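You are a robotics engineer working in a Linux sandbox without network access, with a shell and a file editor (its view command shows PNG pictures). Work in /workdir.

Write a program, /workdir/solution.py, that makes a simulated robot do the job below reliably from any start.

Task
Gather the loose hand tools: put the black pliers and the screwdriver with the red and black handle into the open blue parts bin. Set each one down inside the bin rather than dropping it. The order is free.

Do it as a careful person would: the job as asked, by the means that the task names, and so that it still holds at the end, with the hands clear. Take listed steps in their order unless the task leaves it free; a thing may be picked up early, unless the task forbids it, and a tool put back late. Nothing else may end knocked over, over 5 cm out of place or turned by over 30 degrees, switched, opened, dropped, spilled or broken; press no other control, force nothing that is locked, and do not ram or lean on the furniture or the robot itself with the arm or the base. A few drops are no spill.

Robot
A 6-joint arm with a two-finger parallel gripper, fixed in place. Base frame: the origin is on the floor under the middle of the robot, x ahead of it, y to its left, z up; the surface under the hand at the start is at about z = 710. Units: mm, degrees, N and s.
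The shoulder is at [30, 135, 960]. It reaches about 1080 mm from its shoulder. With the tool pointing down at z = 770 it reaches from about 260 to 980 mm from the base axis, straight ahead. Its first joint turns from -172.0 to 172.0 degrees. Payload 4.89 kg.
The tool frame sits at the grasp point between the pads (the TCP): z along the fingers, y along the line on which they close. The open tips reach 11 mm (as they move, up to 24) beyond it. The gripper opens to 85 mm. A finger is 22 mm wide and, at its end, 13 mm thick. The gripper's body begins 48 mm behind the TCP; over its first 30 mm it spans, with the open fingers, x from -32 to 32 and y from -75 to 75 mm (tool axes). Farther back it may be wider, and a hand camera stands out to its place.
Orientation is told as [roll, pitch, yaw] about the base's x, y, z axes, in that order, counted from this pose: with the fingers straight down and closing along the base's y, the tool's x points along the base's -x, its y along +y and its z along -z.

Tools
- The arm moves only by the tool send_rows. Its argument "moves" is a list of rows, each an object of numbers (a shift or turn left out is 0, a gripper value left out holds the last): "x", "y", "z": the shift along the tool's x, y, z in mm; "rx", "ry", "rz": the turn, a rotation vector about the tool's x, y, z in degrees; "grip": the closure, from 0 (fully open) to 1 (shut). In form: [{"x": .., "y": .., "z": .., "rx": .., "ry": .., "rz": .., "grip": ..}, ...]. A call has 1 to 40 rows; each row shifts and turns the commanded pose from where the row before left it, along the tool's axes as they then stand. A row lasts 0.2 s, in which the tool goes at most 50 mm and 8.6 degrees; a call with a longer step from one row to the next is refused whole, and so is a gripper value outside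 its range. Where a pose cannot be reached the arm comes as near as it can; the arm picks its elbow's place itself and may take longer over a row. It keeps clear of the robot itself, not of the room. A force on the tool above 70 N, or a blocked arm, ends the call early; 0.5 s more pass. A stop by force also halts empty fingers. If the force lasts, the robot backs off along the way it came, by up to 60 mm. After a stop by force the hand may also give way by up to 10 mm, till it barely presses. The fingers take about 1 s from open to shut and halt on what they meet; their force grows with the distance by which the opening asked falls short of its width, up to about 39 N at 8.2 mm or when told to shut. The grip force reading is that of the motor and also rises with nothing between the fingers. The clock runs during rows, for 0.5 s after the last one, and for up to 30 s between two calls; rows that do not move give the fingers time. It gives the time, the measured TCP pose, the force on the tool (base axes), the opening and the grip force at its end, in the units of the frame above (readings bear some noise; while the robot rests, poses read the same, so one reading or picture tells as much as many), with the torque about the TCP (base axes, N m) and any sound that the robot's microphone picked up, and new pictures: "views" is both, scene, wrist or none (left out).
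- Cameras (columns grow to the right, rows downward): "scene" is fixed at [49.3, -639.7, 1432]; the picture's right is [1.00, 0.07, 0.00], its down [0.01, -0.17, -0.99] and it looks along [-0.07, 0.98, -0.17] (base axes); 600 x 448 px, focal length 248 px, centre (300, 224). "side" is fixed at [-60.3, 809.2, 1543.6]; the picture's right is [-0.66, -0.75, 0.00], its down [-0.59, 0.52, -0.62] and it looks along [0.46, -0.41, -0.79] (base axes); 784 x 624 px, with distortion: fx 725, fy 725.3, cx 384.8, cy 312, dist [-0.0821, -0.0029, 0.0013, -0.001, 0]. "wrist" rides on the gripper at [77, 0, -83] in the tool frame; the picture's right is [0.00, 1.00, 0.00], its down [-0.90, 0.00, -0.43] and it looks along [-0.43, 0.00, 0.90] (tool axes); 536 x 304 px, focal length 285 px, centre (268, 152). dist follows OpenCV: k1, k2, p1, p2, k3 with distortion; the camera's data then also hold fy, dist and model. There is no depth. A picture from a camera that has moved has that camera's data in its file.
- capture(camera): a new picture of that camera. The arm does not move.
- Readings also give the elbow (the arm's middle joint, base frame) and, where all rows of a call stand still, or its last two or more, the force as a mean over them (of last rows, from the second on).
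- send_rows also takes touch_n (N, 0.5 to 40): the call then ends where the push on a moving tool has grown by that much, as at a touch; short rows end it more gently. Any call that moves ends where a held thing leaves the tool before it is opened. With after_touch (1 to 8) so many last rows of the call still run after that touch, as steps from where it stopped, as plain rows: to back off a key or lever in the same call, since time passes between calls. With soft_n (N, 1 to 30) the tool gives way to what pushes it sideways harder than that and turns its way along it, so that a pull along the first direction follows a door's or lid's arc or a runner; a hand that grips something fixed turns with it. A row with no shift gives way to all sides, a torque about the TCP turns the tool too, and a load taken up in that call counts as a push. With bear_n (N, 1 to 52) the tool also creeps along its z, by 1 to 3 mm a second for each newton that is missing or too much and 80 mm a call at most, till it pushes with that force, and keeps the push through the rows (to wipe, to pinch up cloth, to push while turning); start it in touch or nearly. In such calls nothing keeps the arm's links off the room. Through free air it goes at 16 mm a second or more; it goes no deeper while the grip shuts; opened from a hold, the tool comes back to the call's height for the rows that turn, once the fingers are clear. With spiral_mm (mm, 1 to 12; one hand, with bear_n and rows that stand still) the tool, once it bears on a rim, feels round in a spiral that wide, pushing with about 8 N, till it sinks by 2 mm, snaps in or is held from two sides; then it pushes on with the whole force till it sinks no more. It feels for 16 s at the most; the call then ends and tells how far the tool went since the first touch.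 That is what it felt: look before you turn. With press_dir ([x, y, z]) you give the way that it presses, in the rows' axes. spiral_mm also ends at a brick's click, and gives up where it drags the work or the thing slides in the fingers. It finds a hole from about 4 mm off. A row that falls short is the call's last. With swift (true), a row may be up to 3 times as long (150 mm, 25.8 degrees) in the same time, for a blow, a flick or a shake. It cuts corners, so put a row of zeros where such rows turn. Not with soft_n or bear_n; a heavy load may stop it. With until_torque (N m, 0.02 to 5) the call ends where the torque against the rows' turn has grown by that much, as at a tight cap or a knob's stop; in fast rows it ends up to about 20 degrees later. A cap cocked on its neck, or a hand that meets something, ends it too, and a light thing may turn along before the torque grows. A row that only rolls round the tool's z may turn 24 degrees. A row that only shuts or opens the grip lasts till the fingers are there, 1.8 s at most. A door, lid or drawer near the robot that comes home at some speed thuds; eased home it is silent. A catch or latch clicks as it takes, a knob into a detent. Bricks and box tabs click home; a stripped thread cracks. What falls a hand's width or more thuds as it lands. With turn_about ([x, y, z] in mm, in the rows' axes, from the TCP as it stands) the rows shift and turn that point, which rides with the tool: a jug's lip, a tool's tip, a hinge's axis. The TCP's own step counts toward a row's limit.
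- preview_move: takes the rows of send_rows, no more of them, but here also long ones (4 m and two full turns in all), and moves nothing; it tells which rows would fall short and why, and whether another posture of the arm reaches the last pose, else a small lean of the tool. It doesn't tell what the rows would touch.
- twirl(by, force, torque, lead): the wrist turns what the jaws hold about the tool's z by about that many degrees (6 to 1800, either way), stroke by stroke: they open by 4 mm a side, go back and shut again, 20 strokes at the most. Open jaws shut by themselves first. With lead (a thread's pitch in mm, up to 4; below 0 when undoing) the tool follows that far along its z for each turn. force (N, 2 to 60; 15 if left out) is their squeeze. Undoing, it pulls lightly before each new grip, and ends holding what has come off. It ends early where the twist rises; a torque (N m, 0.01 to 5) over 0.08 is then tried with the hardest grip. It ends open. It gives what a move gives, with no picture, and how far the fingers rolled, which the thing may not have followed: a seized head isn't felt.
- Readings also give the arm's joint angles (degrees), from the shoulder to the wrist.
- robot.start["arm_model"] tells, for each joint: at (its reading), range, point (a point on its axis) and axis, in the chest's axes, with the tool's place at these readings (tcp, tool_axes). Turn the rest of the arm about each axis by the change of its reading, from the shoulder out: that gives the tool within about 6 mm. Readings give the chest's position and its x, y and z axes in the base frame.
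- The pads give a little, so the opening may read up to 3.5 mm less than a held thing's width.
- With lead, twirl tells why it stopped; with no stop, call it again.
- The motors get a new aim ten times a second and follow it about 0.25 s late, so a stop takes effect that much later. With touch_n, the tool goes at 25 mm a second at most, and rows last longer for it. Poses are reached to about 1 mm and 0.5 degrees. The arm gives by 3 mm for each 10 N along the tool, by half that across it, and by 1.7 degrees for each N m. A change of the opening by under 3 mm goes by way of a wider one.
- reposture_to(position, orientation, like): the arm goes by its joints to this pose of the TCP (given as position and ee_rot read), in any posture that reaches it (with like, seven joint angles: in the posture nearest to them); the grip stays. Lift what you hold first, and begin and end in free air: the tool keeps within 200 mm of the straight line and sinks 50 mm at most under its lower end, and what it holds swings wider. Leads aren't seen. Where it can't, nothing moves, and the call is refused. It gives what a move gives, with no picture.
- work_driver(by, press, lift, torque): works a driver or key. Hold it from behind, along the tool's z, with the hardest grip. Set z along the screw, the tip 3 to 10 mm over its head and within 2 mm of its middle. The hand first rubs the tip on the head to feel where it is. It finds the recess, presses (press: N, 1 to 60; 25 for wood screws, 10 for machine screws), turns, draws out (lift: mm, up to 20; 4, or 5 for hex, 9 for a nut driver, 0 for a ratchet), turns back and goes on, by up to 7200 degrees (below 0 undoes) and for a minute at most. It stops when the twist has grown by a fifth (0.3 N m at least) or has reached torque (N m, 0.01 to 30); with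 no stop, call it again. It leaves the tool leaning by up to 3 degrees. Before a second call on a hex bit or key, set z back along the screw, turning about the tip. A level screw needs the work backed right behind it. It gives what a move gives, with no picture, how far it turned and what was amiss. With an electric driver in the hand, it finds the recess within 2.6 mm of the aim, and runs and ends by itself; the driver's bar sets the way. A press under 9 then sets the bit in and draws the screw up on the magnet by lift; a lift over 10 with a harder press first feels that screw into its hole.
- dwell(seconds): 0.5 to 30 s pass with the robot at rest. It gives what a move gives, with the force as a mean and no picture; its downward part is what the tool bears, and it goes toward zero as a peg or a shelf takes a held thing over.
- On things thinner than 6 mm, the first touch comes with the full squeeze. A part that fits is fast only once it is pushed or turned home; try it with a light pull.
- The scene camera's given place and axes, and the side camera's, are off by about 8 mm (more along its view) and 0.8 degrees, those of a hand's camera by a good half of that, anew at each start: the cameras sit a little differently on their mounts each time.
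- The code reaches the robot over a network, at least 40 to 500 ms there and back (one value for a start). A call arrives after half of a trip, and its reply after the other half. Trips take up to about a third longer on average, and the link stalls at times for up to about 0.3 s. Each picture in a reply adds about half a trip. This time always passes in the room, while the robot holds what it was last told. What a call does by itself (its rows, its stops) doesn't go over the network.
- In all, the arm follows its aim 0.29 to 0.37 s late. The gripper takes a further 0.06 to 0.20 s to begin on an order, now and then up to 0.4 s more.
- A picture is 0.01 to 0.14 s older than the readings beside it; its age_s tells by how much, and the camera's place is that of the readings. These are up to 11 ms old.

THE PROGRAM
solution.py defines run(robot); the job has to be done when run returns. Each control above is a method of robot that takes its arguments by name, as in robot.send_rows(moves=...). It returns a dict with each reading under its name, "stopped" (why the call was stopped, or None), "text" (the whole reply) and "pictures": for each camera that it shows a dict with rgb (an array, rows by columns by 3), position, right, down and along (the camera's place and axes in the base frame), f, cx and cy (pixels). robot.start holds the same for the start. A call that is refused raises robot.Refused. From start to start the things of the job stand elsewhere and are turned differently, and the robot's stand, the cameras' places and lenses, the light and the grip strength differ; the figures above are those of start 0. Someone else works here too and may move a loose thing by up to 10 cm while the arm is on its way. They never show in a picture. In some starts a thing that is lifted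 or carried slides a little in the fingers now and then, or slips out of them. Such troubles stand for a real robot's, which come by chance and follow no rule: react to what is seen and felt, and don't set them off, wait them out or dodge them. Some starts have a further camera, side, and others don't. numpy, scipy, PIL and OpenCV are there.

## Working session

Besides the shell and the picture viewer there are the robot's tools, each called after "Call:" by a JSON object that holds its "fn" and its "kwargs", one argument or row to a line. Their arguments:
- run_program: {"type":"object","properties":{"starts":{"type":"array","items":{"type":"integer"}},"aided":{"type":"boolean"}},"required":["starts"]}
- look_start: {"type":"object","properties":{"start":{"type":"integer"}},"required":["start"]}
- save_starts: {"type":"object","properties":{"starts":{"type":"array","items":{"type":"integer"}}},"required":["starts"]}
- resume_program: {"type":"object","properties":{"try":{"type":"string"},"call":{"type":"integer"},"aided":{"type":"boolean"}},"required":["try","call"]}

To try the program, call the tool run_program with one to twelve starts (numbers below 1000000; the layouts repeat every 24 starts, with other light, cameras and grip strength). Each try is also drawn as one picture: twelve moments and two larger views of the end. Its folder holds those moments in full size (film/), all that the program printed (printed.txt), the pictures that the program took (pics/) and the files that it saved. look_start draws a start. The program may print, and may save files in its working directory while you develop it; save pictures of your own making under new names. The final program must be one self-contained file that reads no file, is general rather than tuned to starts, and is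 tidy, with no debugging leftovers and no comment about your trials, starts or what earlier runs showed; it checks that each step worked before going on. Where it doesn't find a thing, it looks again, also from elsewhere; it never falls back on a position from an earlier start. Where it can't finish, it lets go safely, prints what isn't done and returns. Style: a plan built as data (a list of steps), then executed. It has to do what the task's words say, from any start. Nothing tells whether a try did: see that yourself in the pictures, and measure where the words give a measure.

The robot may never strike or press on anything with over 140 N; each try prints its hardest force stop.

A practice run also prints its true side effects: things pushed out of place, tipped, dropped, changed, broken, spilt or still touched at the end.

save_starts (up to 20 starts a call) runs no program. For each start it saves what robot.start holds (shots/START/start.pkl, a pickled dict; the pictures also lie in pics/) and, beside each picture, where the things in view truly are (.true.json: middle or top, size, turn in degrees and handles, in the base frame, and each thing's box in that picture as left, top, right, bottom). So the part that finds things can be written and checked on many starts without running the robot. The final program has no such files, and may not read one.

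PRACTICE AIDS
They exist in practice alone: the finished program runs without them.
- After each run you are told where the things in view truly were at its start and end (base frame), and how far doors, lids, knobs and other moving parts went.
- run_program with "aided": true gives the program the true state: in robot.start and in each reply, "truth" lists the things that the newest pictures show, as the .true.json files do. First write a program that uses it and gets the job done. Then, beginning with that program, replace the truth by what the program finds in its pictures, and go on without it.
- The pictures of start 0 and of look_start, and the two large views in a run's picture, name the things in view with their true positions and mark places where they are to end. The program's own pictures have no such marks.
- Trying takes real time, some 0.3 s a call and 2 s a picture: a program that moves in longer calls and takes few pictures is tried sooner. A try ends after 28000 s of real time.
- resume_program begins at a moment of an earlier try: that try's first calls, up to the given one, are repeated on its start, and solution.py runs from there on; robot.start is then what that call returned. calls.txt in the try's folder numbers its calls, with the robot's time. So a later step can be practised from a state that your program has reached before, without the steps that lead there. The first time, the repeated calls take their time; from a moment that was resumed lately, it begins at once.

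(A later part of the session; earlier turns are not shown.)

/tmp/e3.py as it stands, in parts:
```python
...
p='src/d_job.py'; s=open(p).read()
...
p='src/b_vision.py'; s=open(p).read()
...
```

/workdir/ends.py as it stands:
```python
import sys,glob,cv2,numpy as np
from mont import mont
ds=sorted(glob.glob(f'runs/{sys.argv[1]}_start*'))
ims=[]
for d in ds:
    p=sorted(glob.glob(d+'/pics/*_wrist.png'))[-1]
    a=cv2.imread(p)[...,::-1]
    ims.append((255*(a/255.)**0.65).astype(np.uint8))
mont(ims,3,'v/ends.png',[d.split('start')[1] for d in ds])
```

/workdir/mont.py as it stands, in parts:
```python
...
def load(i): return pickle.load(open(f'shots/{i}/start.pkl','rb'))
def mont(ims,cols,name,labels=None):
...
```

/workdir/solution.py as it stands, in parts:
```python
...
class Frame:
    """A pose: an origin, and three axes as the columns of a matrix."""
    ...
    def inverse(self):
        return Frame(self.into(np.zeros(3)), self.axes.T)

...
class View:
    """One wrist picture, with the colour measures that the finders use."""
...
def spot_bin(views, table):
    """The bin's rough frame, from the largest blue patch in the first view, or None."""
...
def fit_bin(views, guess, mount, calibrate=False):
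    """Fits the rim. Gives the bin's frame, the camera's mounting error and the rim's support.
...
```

View /workdir/v/ends.png

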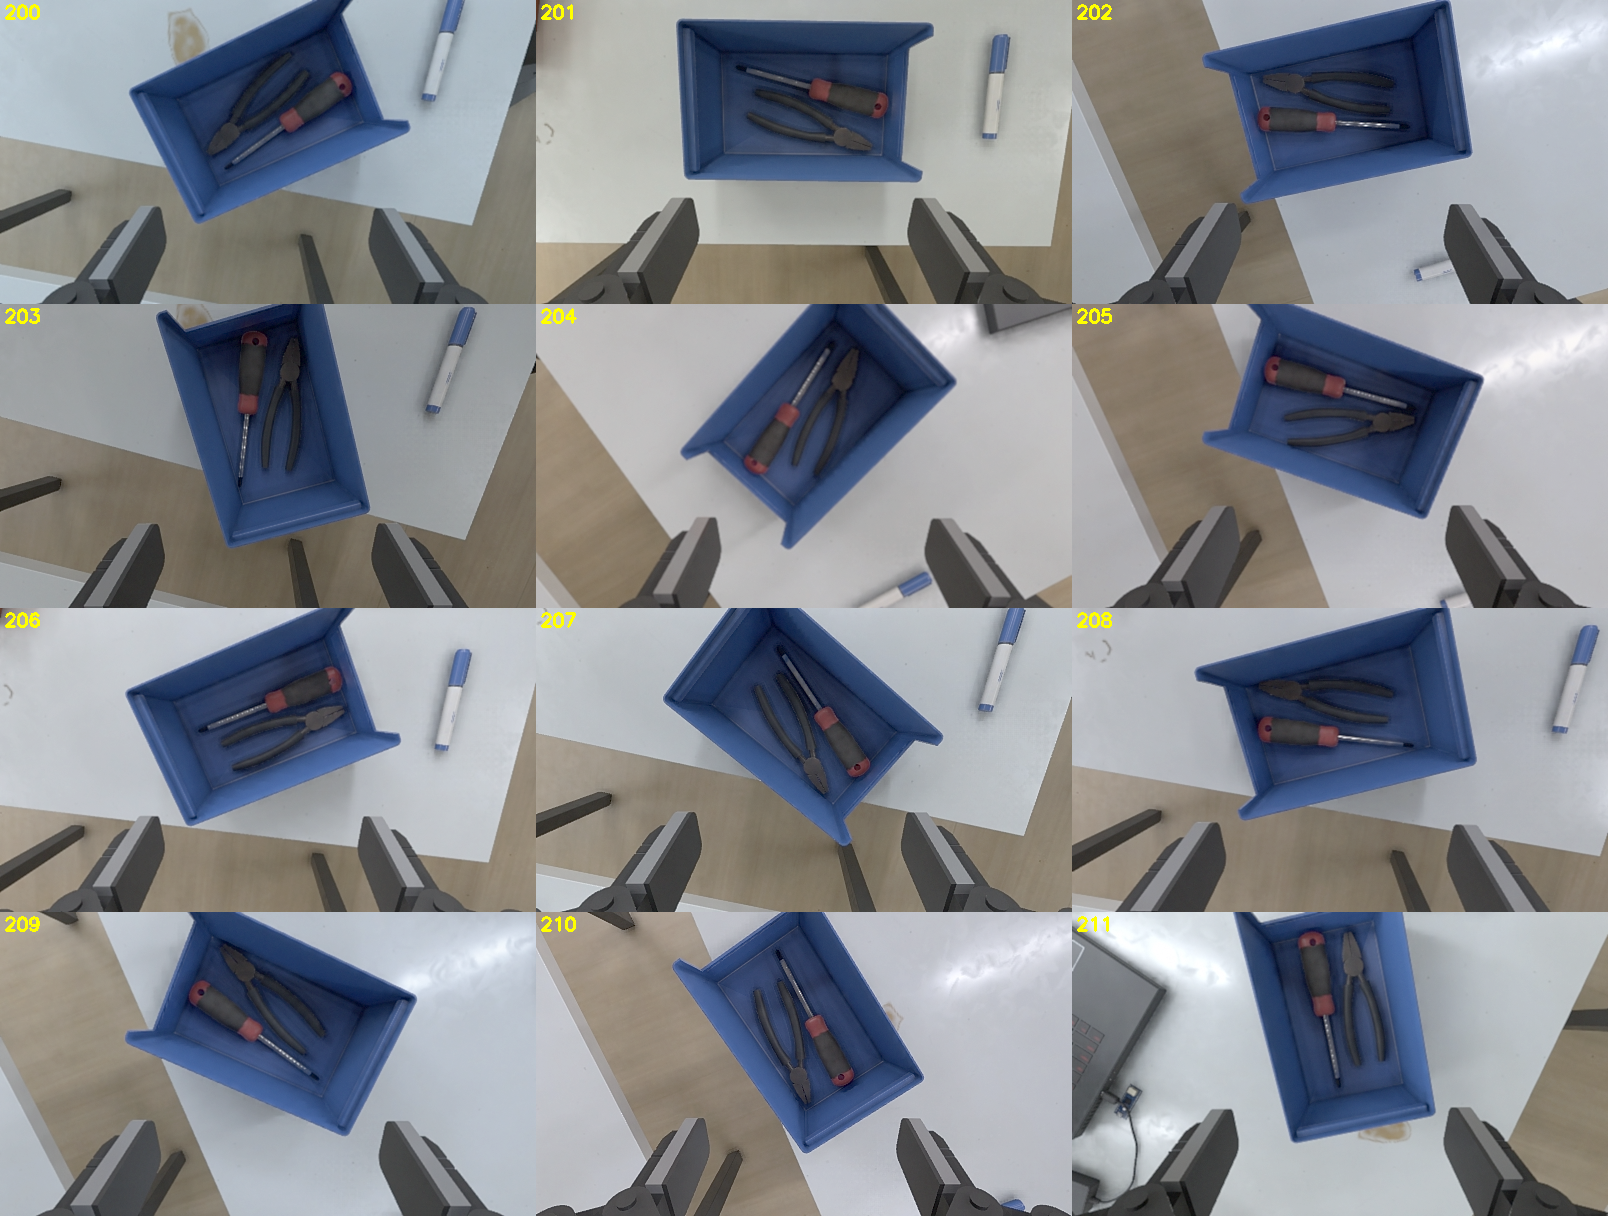

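Call:
{"fn": "run_program", "kwargs": {
  "starts": [212,213,214,215,216,217,218,219,220,221,222,223]
}}

```text
start 212: the program ran to its end; ended at 225 s after 52 calls; force stops 0; side effects: none; picture: runs/034_start212/film.png
truly, at the start (base frame, mm): black pliers middle [606.0, 676.0, 717.0], turned -120.0 degrees; parts bin top [190.0, 744.0, 714.0], turned -102.0 degrees; cross screwdriver middle [368.0, 394.0, 725.0], turned -77.0 degrees; space bar middle [678.0, 447.0, 731.0], slid to -0.0 (shut 0.0, open 2.0); black laptop middle [718.0, 431.0, 720.0], turned -60.0 degrees; laptop power button middle [864.0, 353.0, 731.0], slid to -0.0 (shut 0.0, open 2.0)
truly, at the end (base frame, mm): black pliers middle [179.0, 767.0, 721.0], turned -33.0 degrees; parts bin top [190.0, 744.0, 714.0], turned -102.0 degrees; cross screwdriver middle [176.0, 723.0, 729.0], turned -27.0 degrees; parts bin middle [190.0, 744.0, 772.0], turned -102.0 degrees; pliers handle middle [195.0, 779.0, 721.0], turned to 0.6 degrees (shut 0.0, open 30.0); marker pen middle [127.0, 552.0, 719.0], turned -45.0 degrees
truly, parts that move: space bar slides from 0 (shut) to 2 (open) mm: -0 at the start, -0 to -0 on the way, -0 at the end; laptop power button slides from 0 (shut) to 2 (open) mm: -0 at the start, -0 to -0 on the way, -0 at the end; black laptop lid turns from 0 (shut) to 105 (open) degrees: 107 at the start, 107 to 107 on the way, 107 at the end; pliers handle turns from 0 (shut) to 30 (open) degrees: -0 at the start, -0 to 0.8 on the way, 0.6 at the end; orange box lid turns from 0 (shut) to 120 (open) degrees: 2 at the start, 2 to 2 on the way, 2 at the end
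Done: pliers set down in the bin.
Done: screwdriver set down in the bin.

start 213: the program ran to its end; ended at 282 s after 65 calls; force stops 0; side effects: none; picture: runs/034_start213/film.png
truly, at the start (base frame, mm): black pliers middle [606.0, 605.0, 717.0], turned -120.0 degrees; cross screwdriver middle [304.0, 306.0, 725.0], turned 120.0 degrees; marker pen middle [127.0, 481.0, 719.0], turned -45.0 degrees; space bar middle [678.0, 376.0, 731.0], slid to -0.0 (shut 0.0, open 2.0); pliers handle middle [618.0, 590.0, 717.0], turned to -0.0 degrees (shut 0.0, open 30.0)
truly, at the end (base frame, mm): black pliers middle [320.0, 805.0, 721.0], turned 80.0 degrees; parts bin top [294.0, 833.0, 714.0], turned -32.0 degrees; cross screwdriver middle [264.0, 837.0, 729.0], turned 78.0 degrees; parts bin middle [294.0, 833.0, 772.0], turned -32.0 degrees; pliers handle middle [303.0, 816.0, 721.0], turned to -0.0 degrees (shut 0.0, open 30.0)
truly, parts that move: space bar slides from 0 (shut) to 2 (open) mm: -0 at the start, -0 to -0 on the way, -0 at the end; pliers handle turns from 0 (shut) to 30 (open) degrees: -0 at the start, -0 to 0.7 on the way, -0 at the end; black laptop lid turns from 0 (shut) to 105 (open) degrees: 107 at the start, 107 to 107 on the way, 107 at the end; orange box lid turns from 0 (shut) to 120 (open) degrees: 2 at the start, 2 to 2 on the way, 2 at the end
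Trying to put the pair of pliers into the bin: it slipped out of the fingers.
Done: pliers set down in the bin.
Done: screwdriver set down in the bin.

start 214: the program ran to its end; ended at 214 s after 53 calls; force stops 0; side effects: none; picture: runs/034_start214/film.png
truly, at the start (base frame, mm): black pliers middle [606.0, 605.0, 717.0], turned -120.0 degrees; cross screwdriver middle [402.0, 495.0, 725.0], turned 43.0 degrees; space bar middle [678.0, 376.0, 731.0], slid to -0.0 (shut 0.0, open 2.0); black laptop middle [718.0, 360.0, 720.0], turned -60.0 degrees; laptop power button middle [864.0, 283.0, 731.0], slid to -0.0 (shut 0.0, open 2.0); black laptop lid middle [854.0, 439.0, 858.0], turned to 107.0 degrees (shut 0.0, open 105.0); laptop charging plug middle [663.0, 545.0, 722.0], turned 117.0 degrees; blue circuit board middle [650.0, 563.0, 714.0], turned 31.0 degrees
truly, at the end (base frame, mm): black pliers middle [321.0, 811.0, 721.0], turned -79.0 degrees; parts bin top [311.0, 796.0, 714.0], turned -12.0 degrees; cross screwdriver middle [285.0, 799.0, 729.0], turned 84.0 degrees; parts bin middle [311.0, 796.0, 772.0], turned -12.0 degrees; pliers handle middle [340.0, 807.0, 721.0], turned to -0.0 degrees (shut 0.0, open 30.0); marker pen middle [127.0, 481.0, 719.0], turned -45.0 degrees
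truly, parts that move: space bar slides from 0 (shut) to 2 (open) mm: -0 at the start, -0 to -0 on the way, -0 at the end; laptop power button slides from 0 (shut) to 2 (open) mm: -0 at the start, -0 to -0 on the way, -0 at the end; black laptop lid turns from 0 (shut) to 105 (open) degrees: 107 at the start, 107 to 107 on the way, 107 at the end; orange box lid turns from 0 (shut) to 120 (open) degrees: 2 at the start, 2 to 2 on the way, 2 at the end; pliers handle turns from 0 (shut) to 30 (open) degrees: -0 at the start, -0 to 1 on the way, -0 at the end
Done: pliers set down in the bin.
Done: screwdriver set down in the bin.

start 215: the program ran to its end; ended at 324 s after 82 calls; force stops 0; side effects: none; picture: runs/034_start215/film.png
truly, at the start (base frame, mm): black pliers middle [712.0, 641.0, 717.0], turned -120.0 degrees; parts bin top [376.0, 835.0, 714.0], turned -44.0 degrees; cross screwdriver middle [459.0, 541.0, 725.0], turned -4.0 degrees
truly, at the end (base frame, mm): black pliers middle [328.0, 850.0, 721.0], turned 32.0 degrees; parts bin top [357.0, 851.0, 714.0], turned -34.0 degrees; cross screwdriver middle [371.0, 825.0, 729.0], turned 34.0 degrees; parts bin middle [357.0, 851.0, 772.0], turned -34.0 degrees; pliers handle middle [324.0, 869.0, 721.0], turned to 0.3 degrees (shut 0.0, open 30.0); marker pen middle [233.0, 516.0, 719.0], turned -45.0 degrees
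truly, parts that move: orange box lid turns from 0 (shut) to 120 (open) degrees: 2 at the start, 2 to 2 on the way, 2 at the end; pliers handle turns from 0 (shut) to 30 (open) degrees: -0 at the start, -0 to 0.6 on the way, 0.3 at the end; black laptop lid turns from 0 (shut) to 105 (open) degrees: 107 at the start, 107 to 107 on the way, 107 at the end; space bar slides from 0 (shut) to 2 (open) mm: -0 at the start, -0 to -0 on the way, -0 at the end
Trying to put the pair of pliers into the bin: it slipped out of the fingers.
Trying to put the screwdriver into the bin: it is no longer where it was seen.
Trying to put the screwdriver into the bin: it slipped out of the fingers.
Done: pliers set down in the bin.
Done: screwdriver set down in the bin.

start 216: the program ran to its end; ended at 204 s after 49 calls; force stops 0; side effects: none; picture: runs/034_start216/film.png
truly, at the start (base frame, mm): black pliers middle [677.0, 605.0, 717.0], turned -120.0 degrees; parts bin top [311.0, 645.0, 714.0], turned -41.0 degrees; cross screwdriver middle [419.0, 257.0, 725.0], turned -120.0 degrees; marker pen middle [198.0, 481.0, 719.0], turned -45.0 degrees; parts bin middle [311.0, 645.0, 772.0], turned -41.0 degrees
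truly, at the end (base frame, mm): black pliers middle [282.0, 649.0, 721.0], turned 34.0 degrees; parts bin top [311.0, 645.0, 714.0], turned -41.0 degrees; cross screwdriver middle [321.0, 625.0, 729.0], turned 34.0 degrees; parts bin middle [311.0, 645.0, 772.0], turned -41.0 degrees; pliers handle middle [278.0, 669.0, 721.0], turned to 0.2 degrees (shut 0.0, open 30.0); marker pen middle [198.0, 481.0, 719.0], turned -45.0 degrees
truly, parts that move: pliers handle turns from 0 (shut) to 30 (open) degrees: -0 at the start, -0 to 1.5 on the way, 0.2 at the end; black laptop lid turns from 0 (shut) to 105 (open) degrees: 107 at the start, 107 to 107 on the way, 107 at the end; orange box lid turns from 0 (shut) to 120 (open) degrees: 2 at the start, 2 to 2 on the way, 2 at the end; space bar slides from 0 (shut) to 2 (open) mm: -0 at the start, -0 to -0 on the way, -0 at the end
Done: pliers set down in the bin.
Done: screwdriver set down in the bin.

start 217: the program ran to its end; ended at 217 s after 51 calls; force stops 0; side effects: none; picture: runs/034_start217/film.png
truly, at the start (base frame, mm): black pliers middle [606.0, 676.0, 717.0], turned -120.0 degrees; cross screwdriver middle [356.0, 528.0, 725.0], turned -68.0 degrees; marker pen middle [127.0, 552.0, 719.0], turned -45.0 degrees
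truly, at the end (base frame, mm): black pliers middle [320.0, 866.0, 721.0], turned 150.0 degrees; parts bin top [312.0, 876.0, 714.0], turned -140.0 degrees; cross screwdriver middle [331.0, 905.0, 729.0], turned -33.0 degrees; parts bin middle [312.0, 876.0, 772.0], turned -140.0 degrees; pliers handle middle [304.0, 854.0, 721.0], turned to 0.0 degrees (shut 0.0, open 30.0); marker pen middle [127.0, 552.0, 719.0], turned -45.0 degrees
truly, parts that move: orange box lid turns from 0 (shut) to 120 (open) degrees: 2 at the start, 2 to 2 on the way, 2 at the end; pliers handle turns from 0 (shut) to 30 (open) degrees: -0 at the start, -0 to 1.5 on the way, 0 at the end; black laptop lid turns from 0 (shut) to 105 (open) degrees: 107 at the start, 107 to 107 on the way, 107 at the end; space bar slides from 0 (shut) to 2 (open) mm: -0 at the start, -0 to -0 on the way, -0 at the end
Done: pliers set down in the bin.
Done: screwdriver set down in the bin.

start 218: the program ran to its end; ended at 211 s after 51 calls; force stops 0; side effects: none; picture: runs/034_start218/film.png
truly, at the start (base frame, mm): black pliers middle [641.0, 570.0, 717.0], turned -120.0 degrees; parts bin top [291.0, 694.0, 714.0], turned 177.0 degrees; cross screwdriver middle [336.0, 350.0, 725.0], turned -24.0 degrees; parts bin middle [291.0, 694.0, 772.0], turned 177.0 degrees; pliers handle middle [654.0, 555.0, 717.0], turned to -0.0 degrees (shut 0.0, open 30.0); marker pen middle [162.0, 446.0, 719.0], turned -45.0 degrees; blue circuit board middle [686.0, 528.0, 714.0], turned 31.0 degrees; laptop charging plug middle [698.0, 510.0, 722.0], turned 117.0 degrees; space bar middle [714.0, 341.0, 731.0], slid to -0.0 (shut 0.0, open 2.0); laptop charging cord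 middle [729.0, 601.0, 716.0]; cut cable tie middle [683.0, 716.0, 711.0]; cut cable tie middle [699.0, 711.0, 711.0]; black laptop middle [753.0, 325.0, 720.0], turned -60.0 degrees
truly, at the end (base frame, mm): black pliers middle [314.0, 708.0, 721.0], turned -117.0 degrees; parts bin top [291.0, 694.0, 714.0], turned 177.0 degrees; cross screwdriver middle [271.0, 705.0, 729.0], turned -109.0 degrees; parts bin middle [291.0, 694.0, 772.0], turned 177.0 degrees; pliers handle middle [327.0, 693.0, 721.0], turned to -0.0 degrees (shut 0.0, open 30.0); marker pen middle [162.0, 446.0, 719.0], turned -45.0 degrees
truly, parts that move: pliers handle turns from 0 (shut) to 30 (open) degrees: -0 at the start, -0 to 0.6 on the way, -0 at the end; space bar slides from 0 (shut) to 2 (open) mm: -0 at the start, -0 to -0 on the way, -0 at the end; orange box lid turns from 0 (shut) to 120 (open) degrees: 2 at the start, 2 to 2 on the way, 2 at the end; black laptop lid turns from 0 (shut) to 105 (open) degrees: 107 at the start, 107 to 107 on the way, 107 at the end
Done: pliers set down in the bin.
Done: screwdriver set down in the bin.

start 219: the program ran to its end; ended at 309 s after 68 calls; force stops 0; side effects: none; picture: runs/034_start219/film.png
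truly, at the start (base frame, mm): black pliers middle [571.0, 641.0, 717.0], turned -120.0 degrees; parts bin top [296.0, 805.0, 714.0], turned 42.0 degrees; cross screwdriver middle [334.0, 330.0, 725.0], turned 101.0 degrees; space bar middle [643.0, 411.0, 731.0], slid to -0.0 (shut 0.0, open 2.0); black laptop middle [682.0, 396.0, 720.0], turned -60.0 degrees; black laptop lid middle [818.0, 474.0, 858.0], turned to 107.0 degrees (shut 0.0, open 105.0); laptop power button middle [828.0, 318.0, 731.0], slid to -0.0 (shut 0.0, open 2.0); laptop charging plug middle [628.0, 581.0, 722.0], turned 117.0 degrees
truly, at the end (base frame, mm): black pliers middle [326.0, 824.0, 721.0], turned 152.0 degrees; parts bin top [296.0, 805.0, 714.0], turned 42.0 degrees; cross screwdriver middle [286.0, 784.0, 729.0], turned 153.0 degrees; parts bin middle [296.0, 805.0, 772.0], turned 42.0 degrees; pliers handle middle [311.0, 811.0, 721.0], turned to 0.5 degrees (shut 0.0, open 30.0); marker pen middle [92.0, 516.0, 719.0], turned -45.0 degrees
truly, parts that move: space bar slides from 0 (shut) to 2 (open) mm: -0 at the start, -0 to -0 on the way, -0 at the end; black laptop lid turns from 0 (shut) to 105 (open) degrees: 107 at the start, 107 to 107 on the way, 107 at the end; laptop power button slides from 0 (shut) to 2 (open) mm: -0 at the start, -0 to -0 on the way, -0 at the end; orange box lid turns from 0 (shut) to 120 (open) degrees: 2 at the start, 2 to 2 on the way, 2 at the end; pliers handle turns from 0 (shut) to 30 (open) degrees: -0 at the start, -0 to 0.8 on the way, 0.5 at the end
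Trying to put the pair of pliers into the bin: it slipped out of the fingers.
Trying to put the screwdriver into the bin: it is no longer where it was seen.
Done: pliers set down in the bin.
Done: screwdriver set down in the bin.

start 220: the program ran to its end; ended at 212 s after 49 calls; force stops 0; side effects: none; picture: runs/034_start220/film.png
truly, at the start (base frame, mm): black pliers middle [642.0, 570.0, 717.0], turned -120.0 degrees; parts bin top [330.0, 575.0, 714.0], turned 47.0 degrees; cross screwdriver middle [374.0, 265.0, 725.0], turned -39.0 degrees; space bar middle [714.0, 341.0, 731.0], slid to -0.0 (shut 0.0, open 2.0); black laptop middle [753.0, 325.0, 720.0], turned -60.0 degrees; laptop charging plug middle [698.0, 510.0, 722.0], turned 117.0 degrees; parts bin middle [330.0, 575.0, 772.0], turned 47.0 degrees; blue circuit board middle [686.0, 528.0, 714.0], turned 31.0 degrees; pliers handle middle [654.0, 554.0, 717.0], turned to -0.0 degrees (shut 0.0, open 30.0); marker pen middle [163.0, 445.0, 719.0], turned -45.0 degrees
truly, at the end (base frame, mm): black pliers middle [325.0, 557.0, 721.0], turned 117.0 degrees; parts bin top [330.0, 575.0, 714.0], turned 47.0 degrees; cross screwdriver middle [350.0, 585.0, 729.0], turned 121.0 degrees; parts bin middle [330.0, 575.0, 772.0], turned 47.0 degrees; pliers handle middle [304.0, 555.0, 721.0], turned to 0.9 degrees (shut 0.0, open 30.0); marker pen middle [163.0, 445.0, 719.0], turned -45.0 degrees
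truly, parts that move: space bar slides from 0 (shut) to 2 (open) mm: -0 at the start, -0 to -0 on the way, -0 at the end; pliers handle turns from 0 (shut) to 30 (open) degrees: -0 at the start, -0 to 1.3 on the way, 0.9 at the end; black laptop lid turns from 0 (shut) to 105 (open) degrees: 107 at the start, 107 to 107 on the way, 107 at the end; orange box lid turns from 0 (shut) to 120 (open) degrees: 2 at the start, 2 to 2 on the way, 2 at the end
Done: pliers set down in the bin.
Done: screwdriver set down in the bin.

start 221: the program ran to its end; ended at 239 s after 58 calls; force stops 0; side effects: none; picture: runs/034_start221/film.png
truly, at the start (base frame, mm): black pliers middle [606.0, 676.0, 717.0], turned -120.0 degrees; parts bin top [240.0, 819.0, 714.0], turned -76.0 degrees; cross screwdriver middle [420.0, 701.0, 725.0], turned 59.0 degrees; marker pen middle [127.0, 552.0, 719.0], turned -45.0 degrees
truly, at the end (base frame, mm): black pliers middle [226.0, 836.0, 721.0], turned -6.0 degrees; parts bin top [240.0, 819.0, 714.0], turned -76.0 degrees; cross screwdriver middle [239.0, 795.0, 729.0], turned -3.0 degrees; parts bin middle [240.0, 819.0, 772.0], turned -76.0 degrees; pliers handle middle [236.0, 853.0, 721.0], turned to 0.0 degrees (shut 0.0, open 30.0); marker pen middle [127.0, 552.0, 719.0], turned -45.0 degrees
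truly, parts that move: pliers handle turns from 0 (shut) to 30 (open) degrees: -0 at the start, -0 to 0.1 on the way, 0 at the end; orange box lid turns from 0 (shut) to 120 (open) degrees: 2 at the start, 2 to 2 on the way, 2 at the end; black laptop lid turns from 0 (shut) to 105 (open) degrees: 107 at the start, 107 to 107 on the way, 107 at the end; space bar slides from 0 (shut) to 2 (open) mm: -0 at the start, -0 to -0 on the way, -0 at the end
Done: pliers set down in the bin.
Done: screwdriver set down in the bin.

start 222: the program ran to its end; ended at 216 s after 51 calls; force stops 0; side effects: none; picture: runs/034_start222/film.png
truly, at the start (base frame, mm): black pliers middle [641.0, 641.0, 717.0], turned -120.0 degrees; cross screwdriver middle [413.0, 577.0, 725.0], turned 157.0 degrees; marker pen middle [162.0, 516.0, 719.0], turned -45.0 degrees
truly, at the end (base frame, mm): black pliers middle [230.0, 804.0, 721.0], turned 0.0 degrees; parts bin top [251.0, 789.0, 714.0], turned -69.0 degrees; cross screwdriver middle [248.0, 764.0, 729.0], turned 6.0 degrees; parts bin middle [251.0, 789.0, 772.0], turned -69.0 degrees; pliers handle middle [237.0, 822.0, 721.0], turned to 0.2 degrees (shut 0.0, open 30.0); marker pen middle [162.0, 516.0, 719.0], turned -45.0 degrees
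truly, parts that move: pliers handle turns from 0 (shut) to 30 (open) degrees: -0 at the start, -0 to 0.5 on the way, 0.2 at the end; black laptop lid turns from 0 (shut) to 105 (open) degrees: 107 at the start, 107 to 107 on the way, 107 at the end; orange box lid turns from 0 (shut) to 120 (open) degrees: 2 at the start, 2 to 2 on the way, 2 at the end; space bar slides from 0 (shut) to 2 (open) mm: -0 at the start, -0 to -0 on the way, -0 at the end
Done: pliers set down in the bin.
Done: screwdriver set down in the bin.

start 223: the program ran to its end; ended at 308 s after 66 calls; force stops 0; side effects: none; picture: runs/034_start223/film.png
truly, at the start (base frame, mm): black pliers middle [641.0, 570.0, 717.0], turned -120.0 degrees; parts bin top [462.0, 723.0, 714.0], turned -6.0 degrees; cross screwdriver middle [307.0, 242.0, 725.0], turned -13.0 degrees; marker pen middle [162.0, 446.0, 719.0], turned -45.0 degrees; parts bin middle [462.0, 723.0, 772.0], turned -6.0 degrees
truly, at the end (base frame, mm): black pliers middle [444.0, 713.0, 721.0], turned 68.0 degrees; parts bin top [462.0, 723.0, 714.0], turned -6.0 degrees; cross screwdriver middle [482.0, 711.0, 729.0], turned 68.0 degrees; parts bin middle [462.0, 723.0, 772.0], turned -6.0 degrees; pliers handle middle [430.0, 727.0, 721.0], turned to 0.5 degrees (shut 0.0, open 30.0); orange box lid middle [694.0, 846.0, 766.0], turned to 2.0 degrees (shut 0.0, open 120.0); cut cable tie middle [683.0, 716.0, 711.0]; cut cable tie middle [699.0, 711.0, 711.0]; orange box middle [700.0, 849.0, 736.0], turned -59.0 degrees; blue circuit board middle [686.0, 528.0, 714.0], turned 31.0 degrees; laptop charging cord middle [729.0, 601.0, 716.0]
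truly, parts that move: orange box lid turns from 0 (shut) to 120 (open) degrees: 2 at the start, 2 to 2 on the way, 2 at the end; pliers handle turns from 0 (shut) to 30 (open) degrees: -0 at the start, -0 to 0.5 on the way, 0.5 at the end; black laptop lid turns from 0 (shut) to 105 (open) degrees: 107 at the start, 107 to 107 on the way, 107 at the end; space bar slides from 0 (shut) to 2 (open) mm: -0 at the start, -0 to -0 on the way, -0 at the end
Trying to put the screwdriver into the bin: it slipped out of the fingers.
Done: pliers set down in the bin.
Done: screwdriver set down in the bin.
```

```bash
cd /workdir; python ends.py 034; python - <<'E'
import glob,cv2,numpy as np
from mont import mont
ps=sorted(glob.glob('runs/034_start215/pics/*_wrist.png'))
print(len(ps),[p[-13:-10] for p in ps])
ps=ps[-20:]
mont([cv2.resize((255*(cv2.imread(p)[...,::-1]/255.)**0.7).astype(np.uint8),None,fx=0.75,fy=0.75) for p in ps],4,'v/s215.png',[p[-13:-10] for p in ps])
E
```

```text
43 ['000', '002', '003', '005', '006', '008', '010', '011', '013', '014', '016', '017', '019', '021', '023', '027', '033', '035', '040', '041', '044', '049', '052', '055', '061', '064', '065', '067', '068', '071', '074', '076', '078', '083', '085', '089', '092', '096', '099', '101', '106', '110', '111']
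```

View /workdir/v/ends.png

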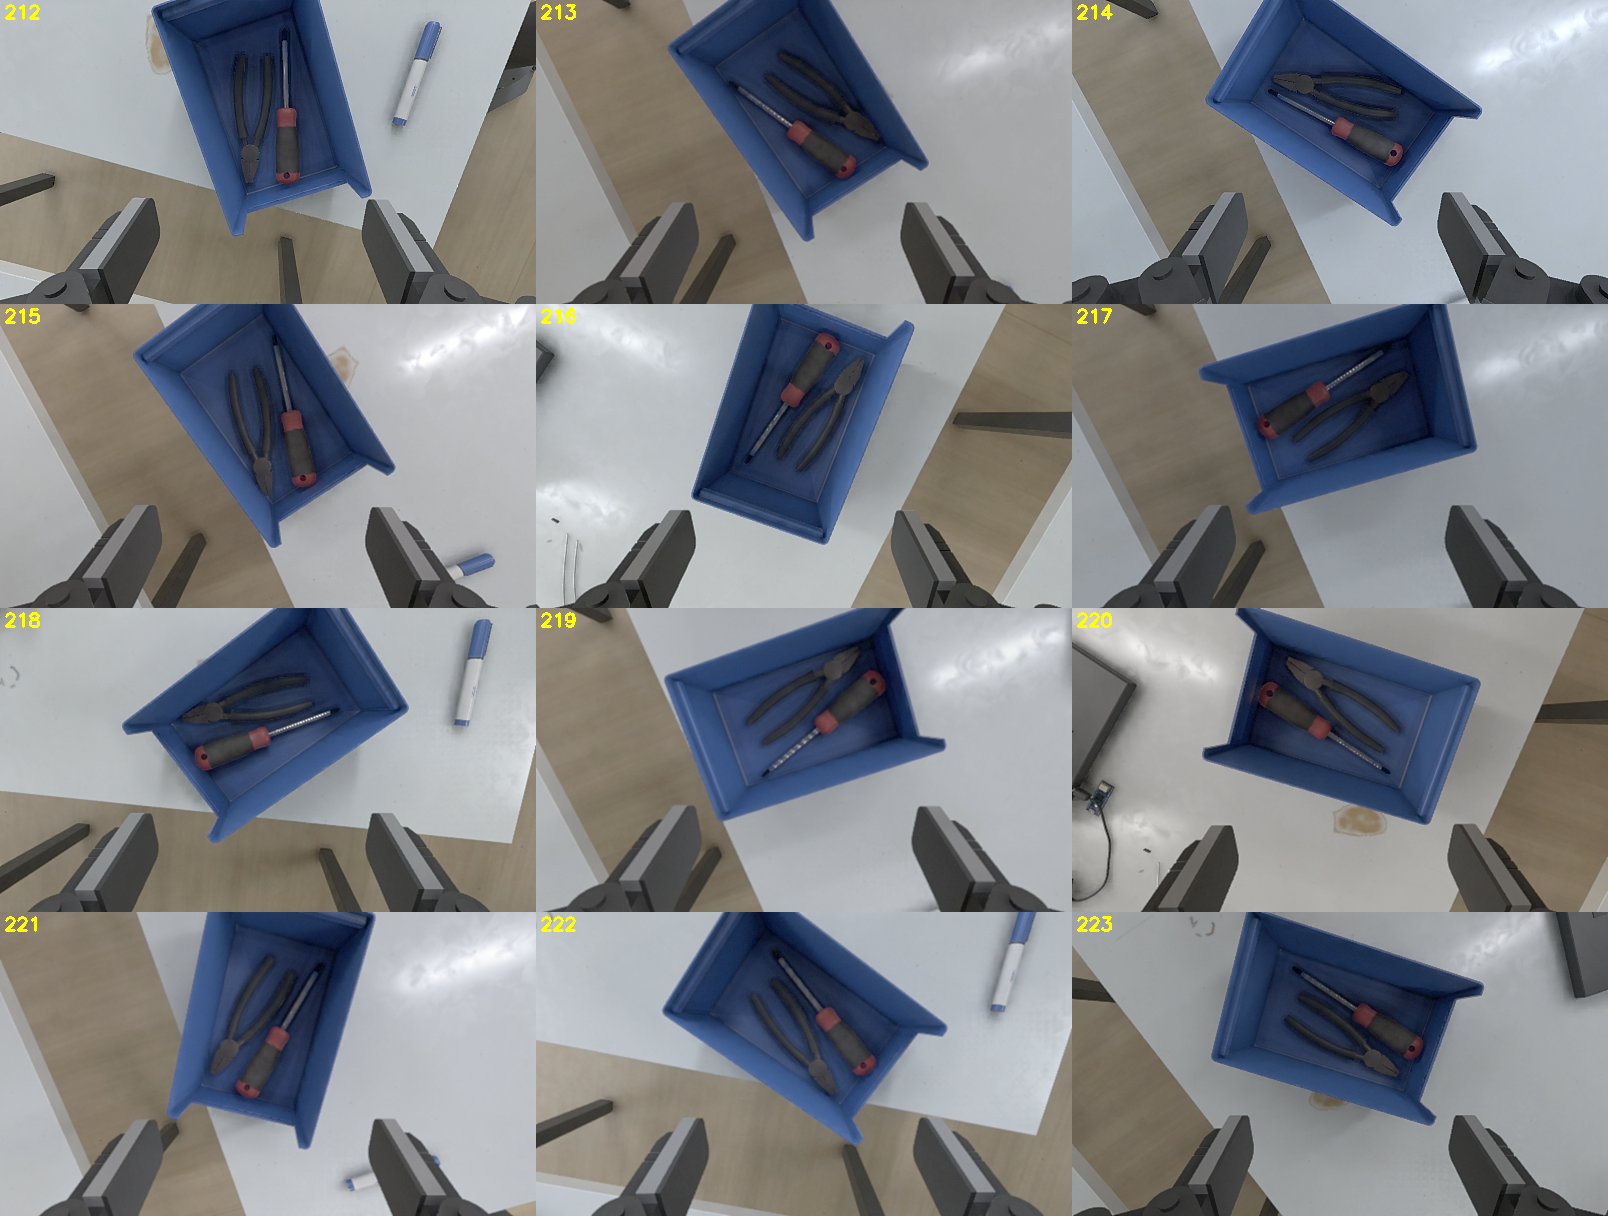

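View /workdir/v/s215.png

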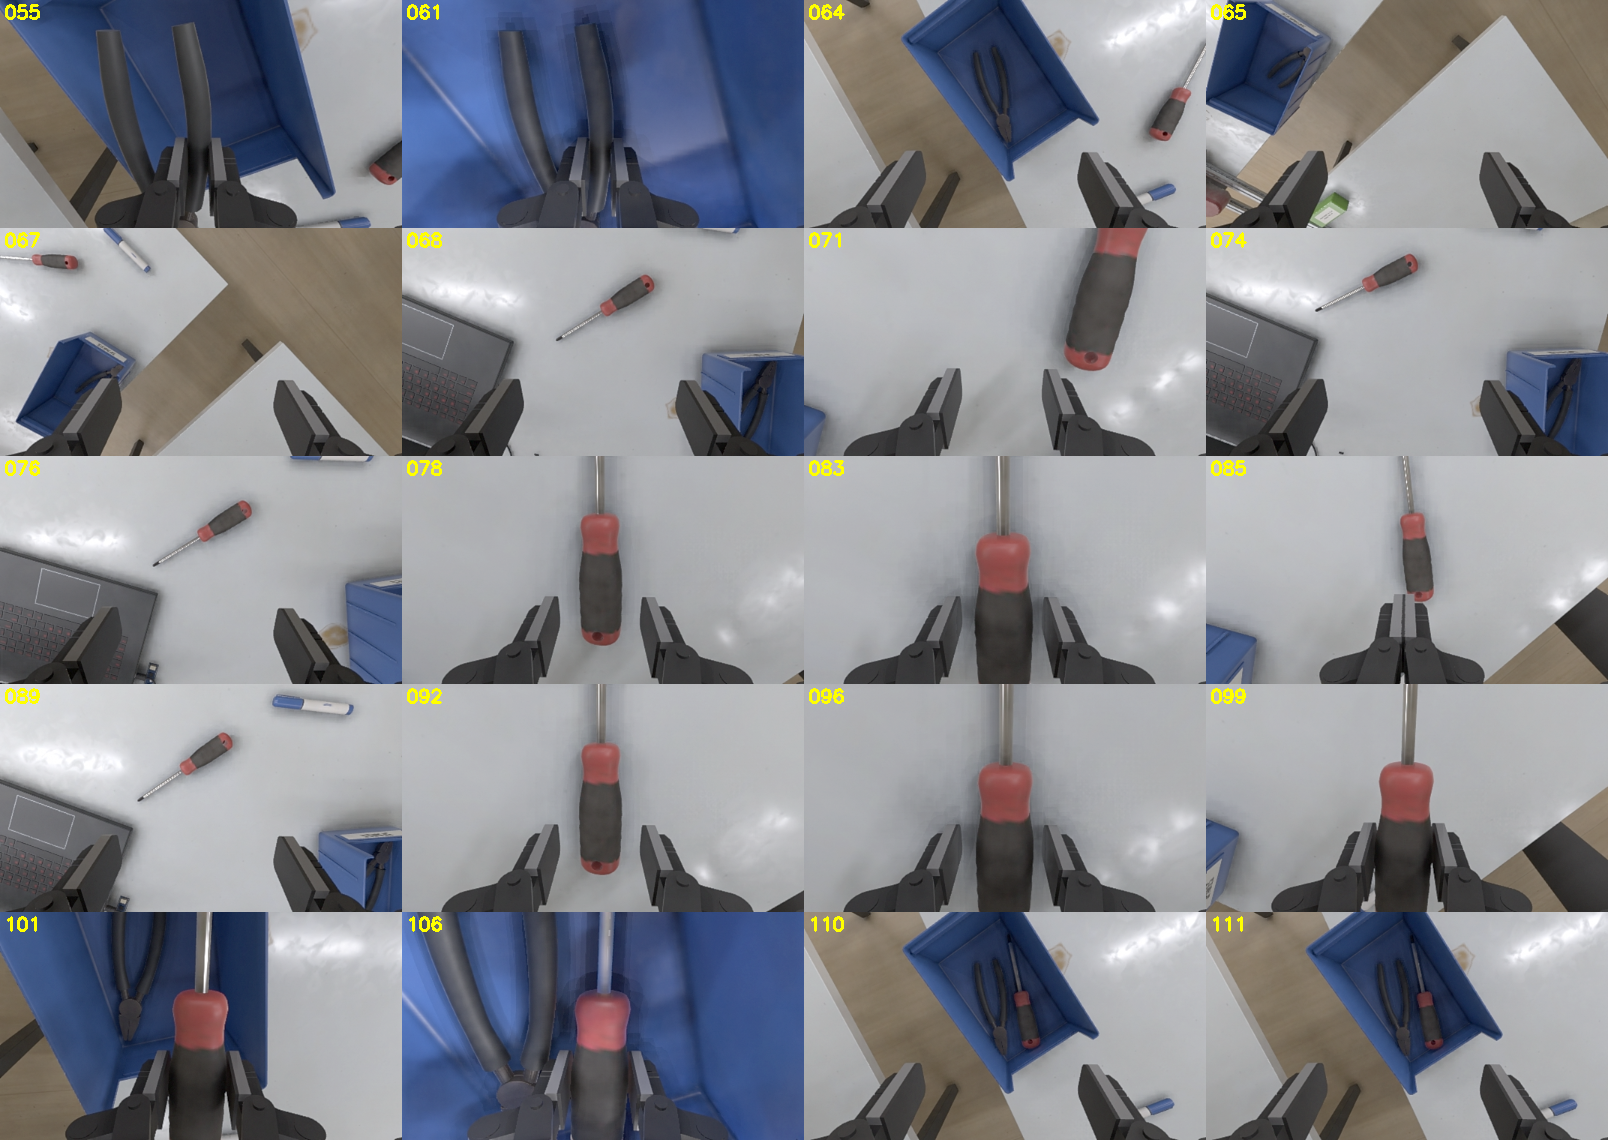

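```bash
cd /workdir; python - <<'E'
import glob,cv2,numpy as np
from mont import mont
ps=sorted(glob.glob('runs/034_start215/pics/*_wrist.png'))
ps=ps[5:25]
mont([cv2.resize((255*(cv2.imread(p)[...,::-1]/255.)**0.7).astype(np.uint8),None,fx=0.75,fy=0.75) for p in ps],4,'v/s215.png',[p[-13:-10] for p in ps])
E
sed -n 1,50p runs/034_start215/calls.txt | tr '\n' ';'
```

```text
1 1.6 s send_rows;2 4.0 s send_rows;3 6.5 s send_rows;4 11.0 s send_rows;5 13.7 s send_rows;6 18.9 s send_rows;7 21.6 s send_rows;8 25.1 s send_rows;9 29.0 s send_rows;10 32.7 s send_rows;11 36.6 s send_rows;12 42.1 s send_rows;13 47.4 s send_rows;14 53.0 s send_rows;15 60.2 s send_rows;16 67.0 s send_rows;17 73.2 s send_rows;18 74.8 s send_rows;19 77.0 s send_rows;20 79.4 s send_rows;21 80.8 s send_rows;22 83.0 s send_rows;23 86.4 s send_rows;24 99.0 s send_rows;25 101.2 s send_rows;26 104.1 s send_rows;27 110.3 s send_rows;28 115.5 s send_rows;29 121.8 s send_rows;30 123.5 s send_rows;31 125.7 s send_rows;32 128.1 s send_rows;33 129.6 s send_rows;34 131.6 s send_rows;35 135.1 s send_rows;36 148.3 s send_rows;37 150.2 s send_rows;38 163.6 s send_rows;39 170.4 s send_rows;40 172.8 s send_rows;41 174.0 s send_rows;42 175.8 s send_rows;43 179.5 s send_rows;44 181.7 s send_rows;45 190.2 s send_rows;46 193.5 s send_rows;47 198.9 s send_rows;48 206.2 s send_rows;49 211.8 s send_rows;50 214.1 s send_rows;
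```

View /workdir/v/s215.png

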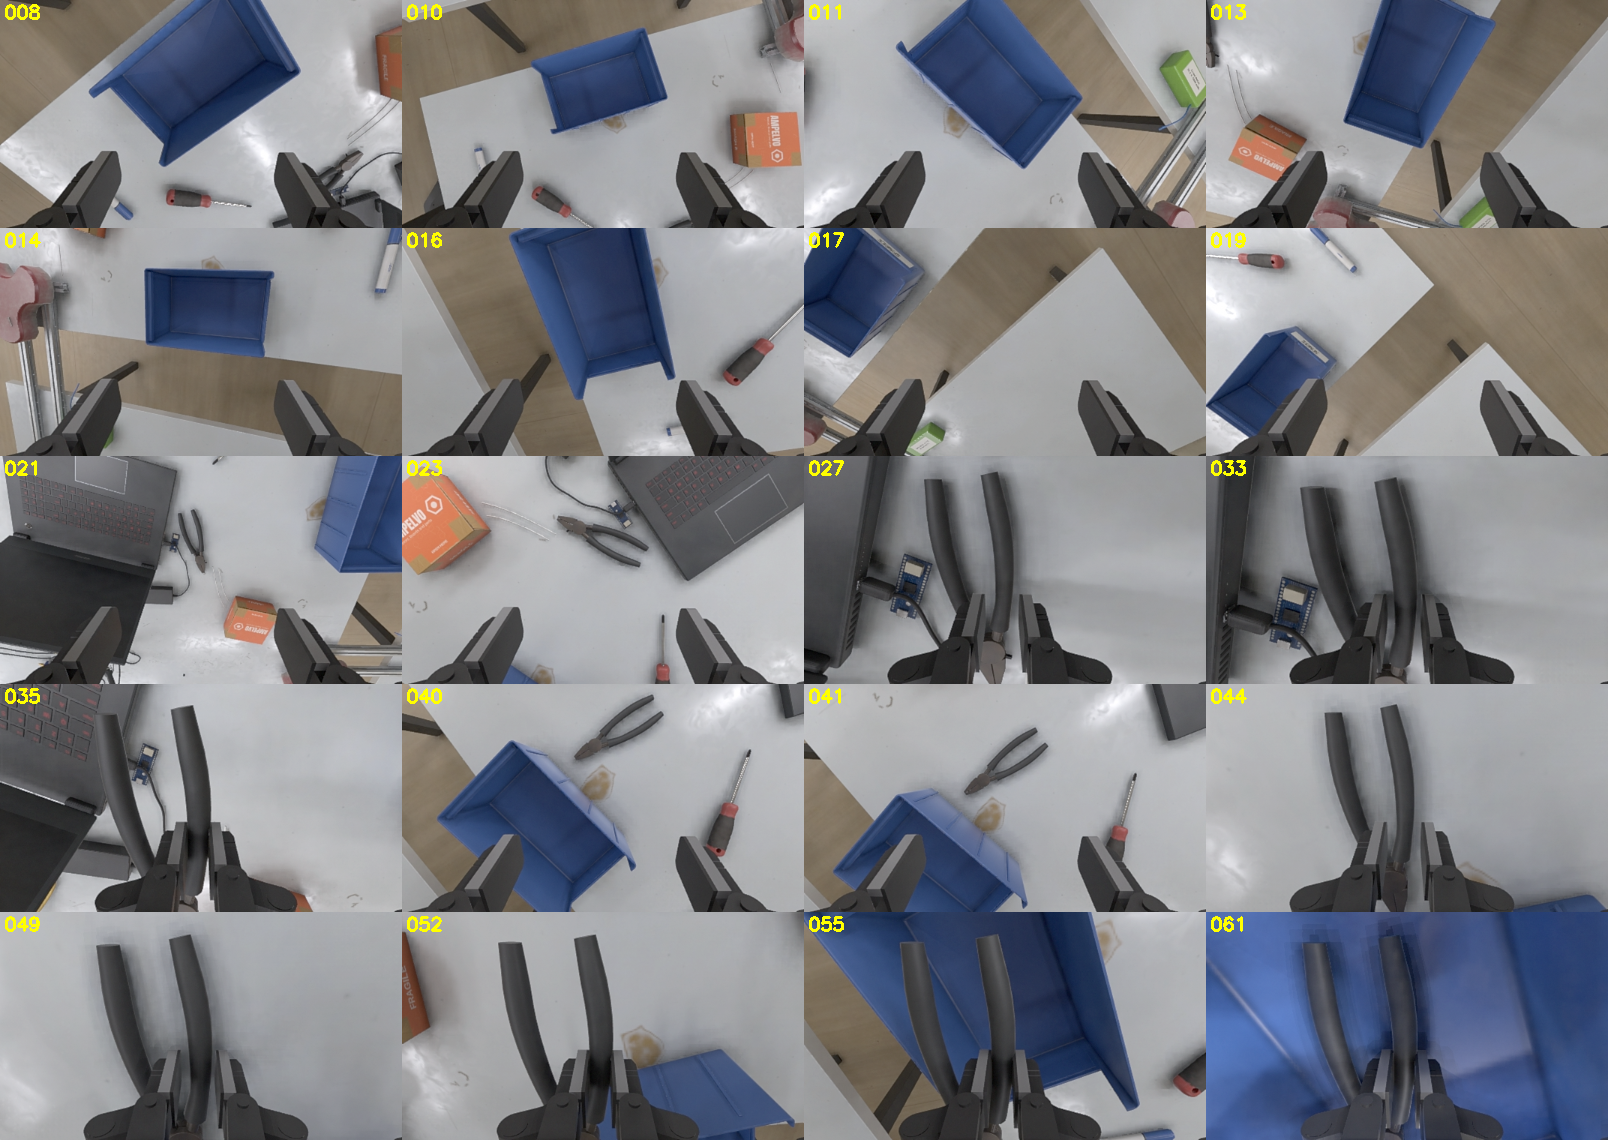

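```bash
cd /workdir; python - <<'E'
import glob,cv2,json,numpy as np
import solution as S
for n in ('010','014','016','019','021','040','041','064','111'):
    p=f'runs/034_start215/pics/{n}_wrist'
    j=json.load(open(p+'.json')); j['rgb']=cv2.imread(p+'.png')[...,::-1]
    cam=S.Frame(np.array(j['position'],float),np.column_stack([j[a] for a in('right','down','along')]))
    cih=S.Frame(S.CAMERA_IN_HAND,np.column_stack([[0,1,0],[-.9,0,-.43],[-.43,0,.9]]))
    v=S.View(j,S.IDENTITY,cam*cih.inverse(),85)
    r=S.spot_bin([v],710)
    if r is not None:
        f,_,s=S.fit_bin([v],r,S.IDENTITY); print(n,f.origin.round(),round(f.yaw),round(s,2))
from mont import mont
ims=[];lab=[]
for st,sl in ((213,slice(14,22)),(219,slice(14,22)),(223,slice(-14,-6))):
    for p in sorted(glob.glob(f'runs/034_start{st}/pics/*_wrist.png'))[sl]:
        ims.append(cv2.resize((255*(cv2.imread(p)[...,::-1]/255.)**0.7).astype(np.uint8),None,fx=0.7,fy=0.7)); lab.append(f'{st} {p[-13:-10]}')
mont(ims,4,'v/slips.png',lab)
E
```

```text
010 [374. 835. 710.] -134 1.0
014 [378. 836. 710.] -134 1.0
016 [376. 837. 710.] -134 0.96
019 [380. 833. 710.] -134 0.97
021 [375. 839. 710.] -134 1.0
040 [358. 855. 710.] -125 1.0
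041 [355. 858. 710.] -125 0.86
064 [358. 854. 710.] -125 0.99
111 [358. 854. 710.] -125 0.99
```

View /workdir/v/slips.png

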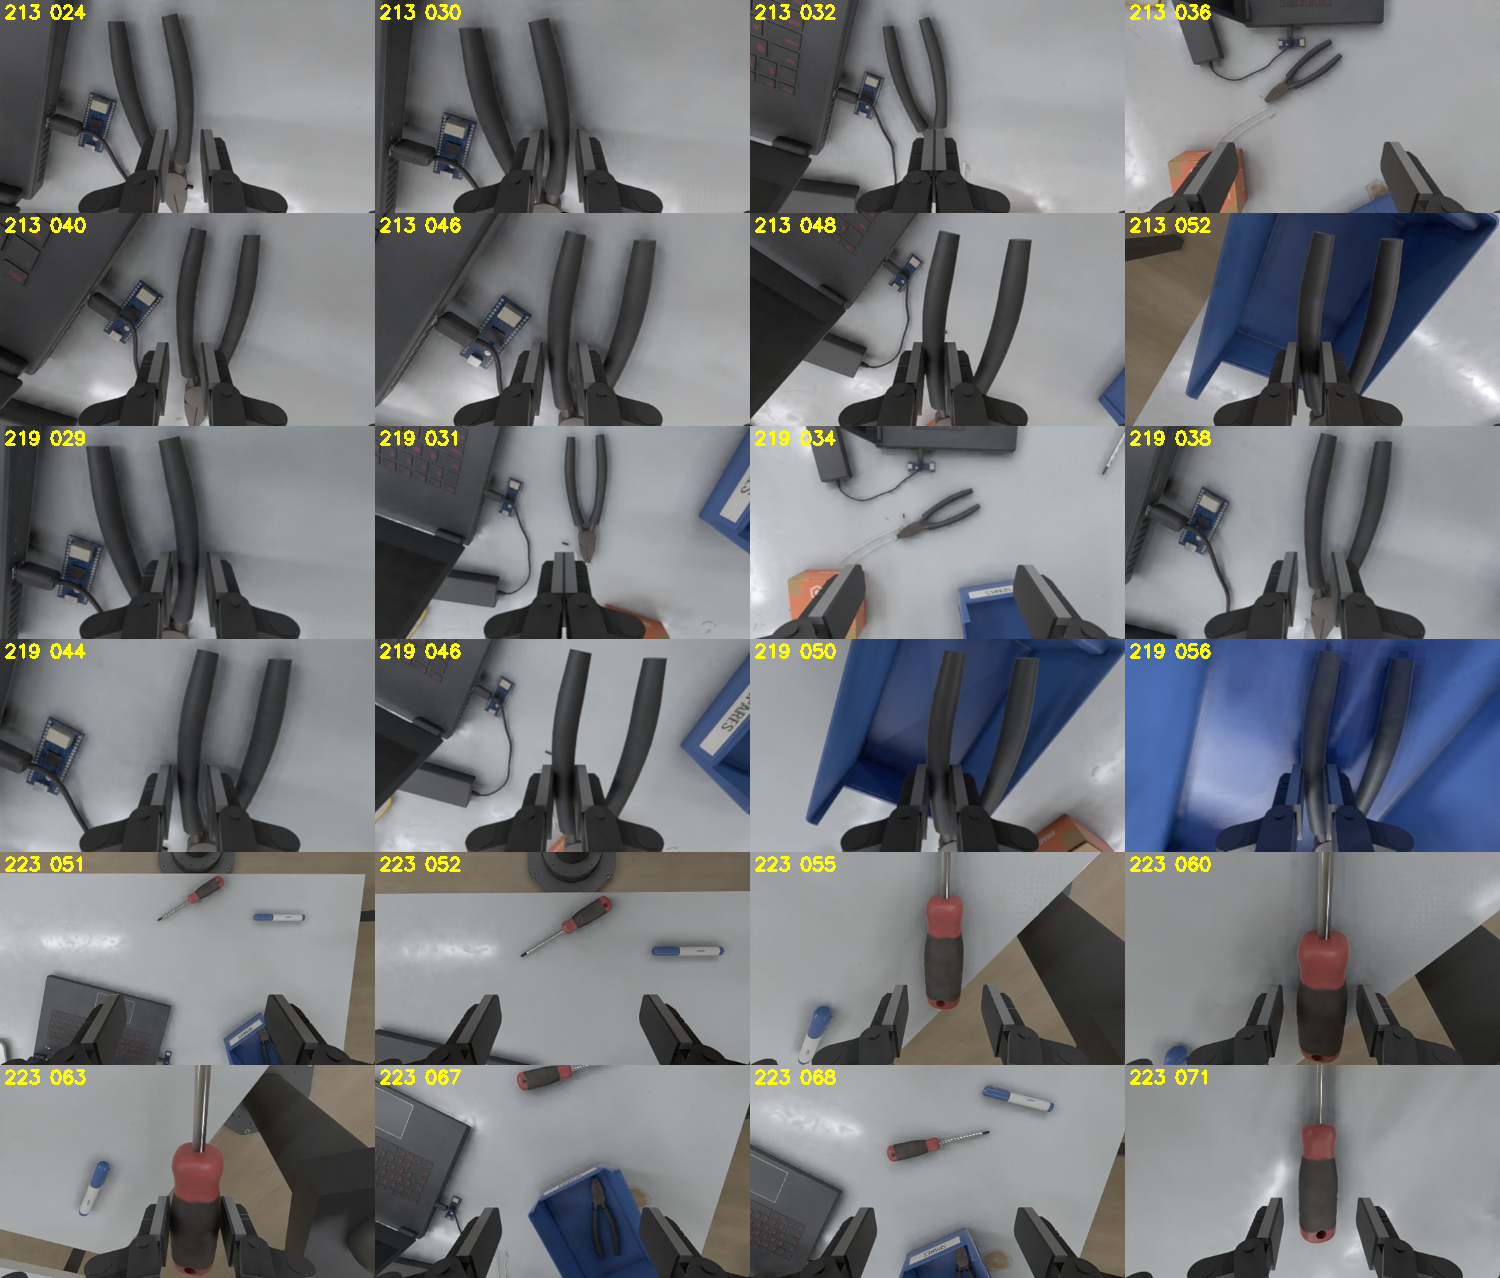

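```bash
cd /workdir; cmp solution.py runs/034_start223/solution.py && cmp solution.py runs/033_start200/solution.py && echo "same as tested"; grep -n -i -E "open\(|pickle|truth|imwrite|debug|todo|trial run|start [0-9]" solution.py; grep -n "print(" solution.py
```

```text
same as tested
1323:                print(f"While freeing the hand: {setback}.")
1363:            print(f"Trying to {stage.goal}: {setback}.")
1376:            print(f"Done: {tool.name} set down in the bin.")
1378:            print(f"Not done: {tool.name} fell into the bin and could not be taken up again to be set down.")
1380:            print(f"Not done: {tool.name} not in the bin.")
```

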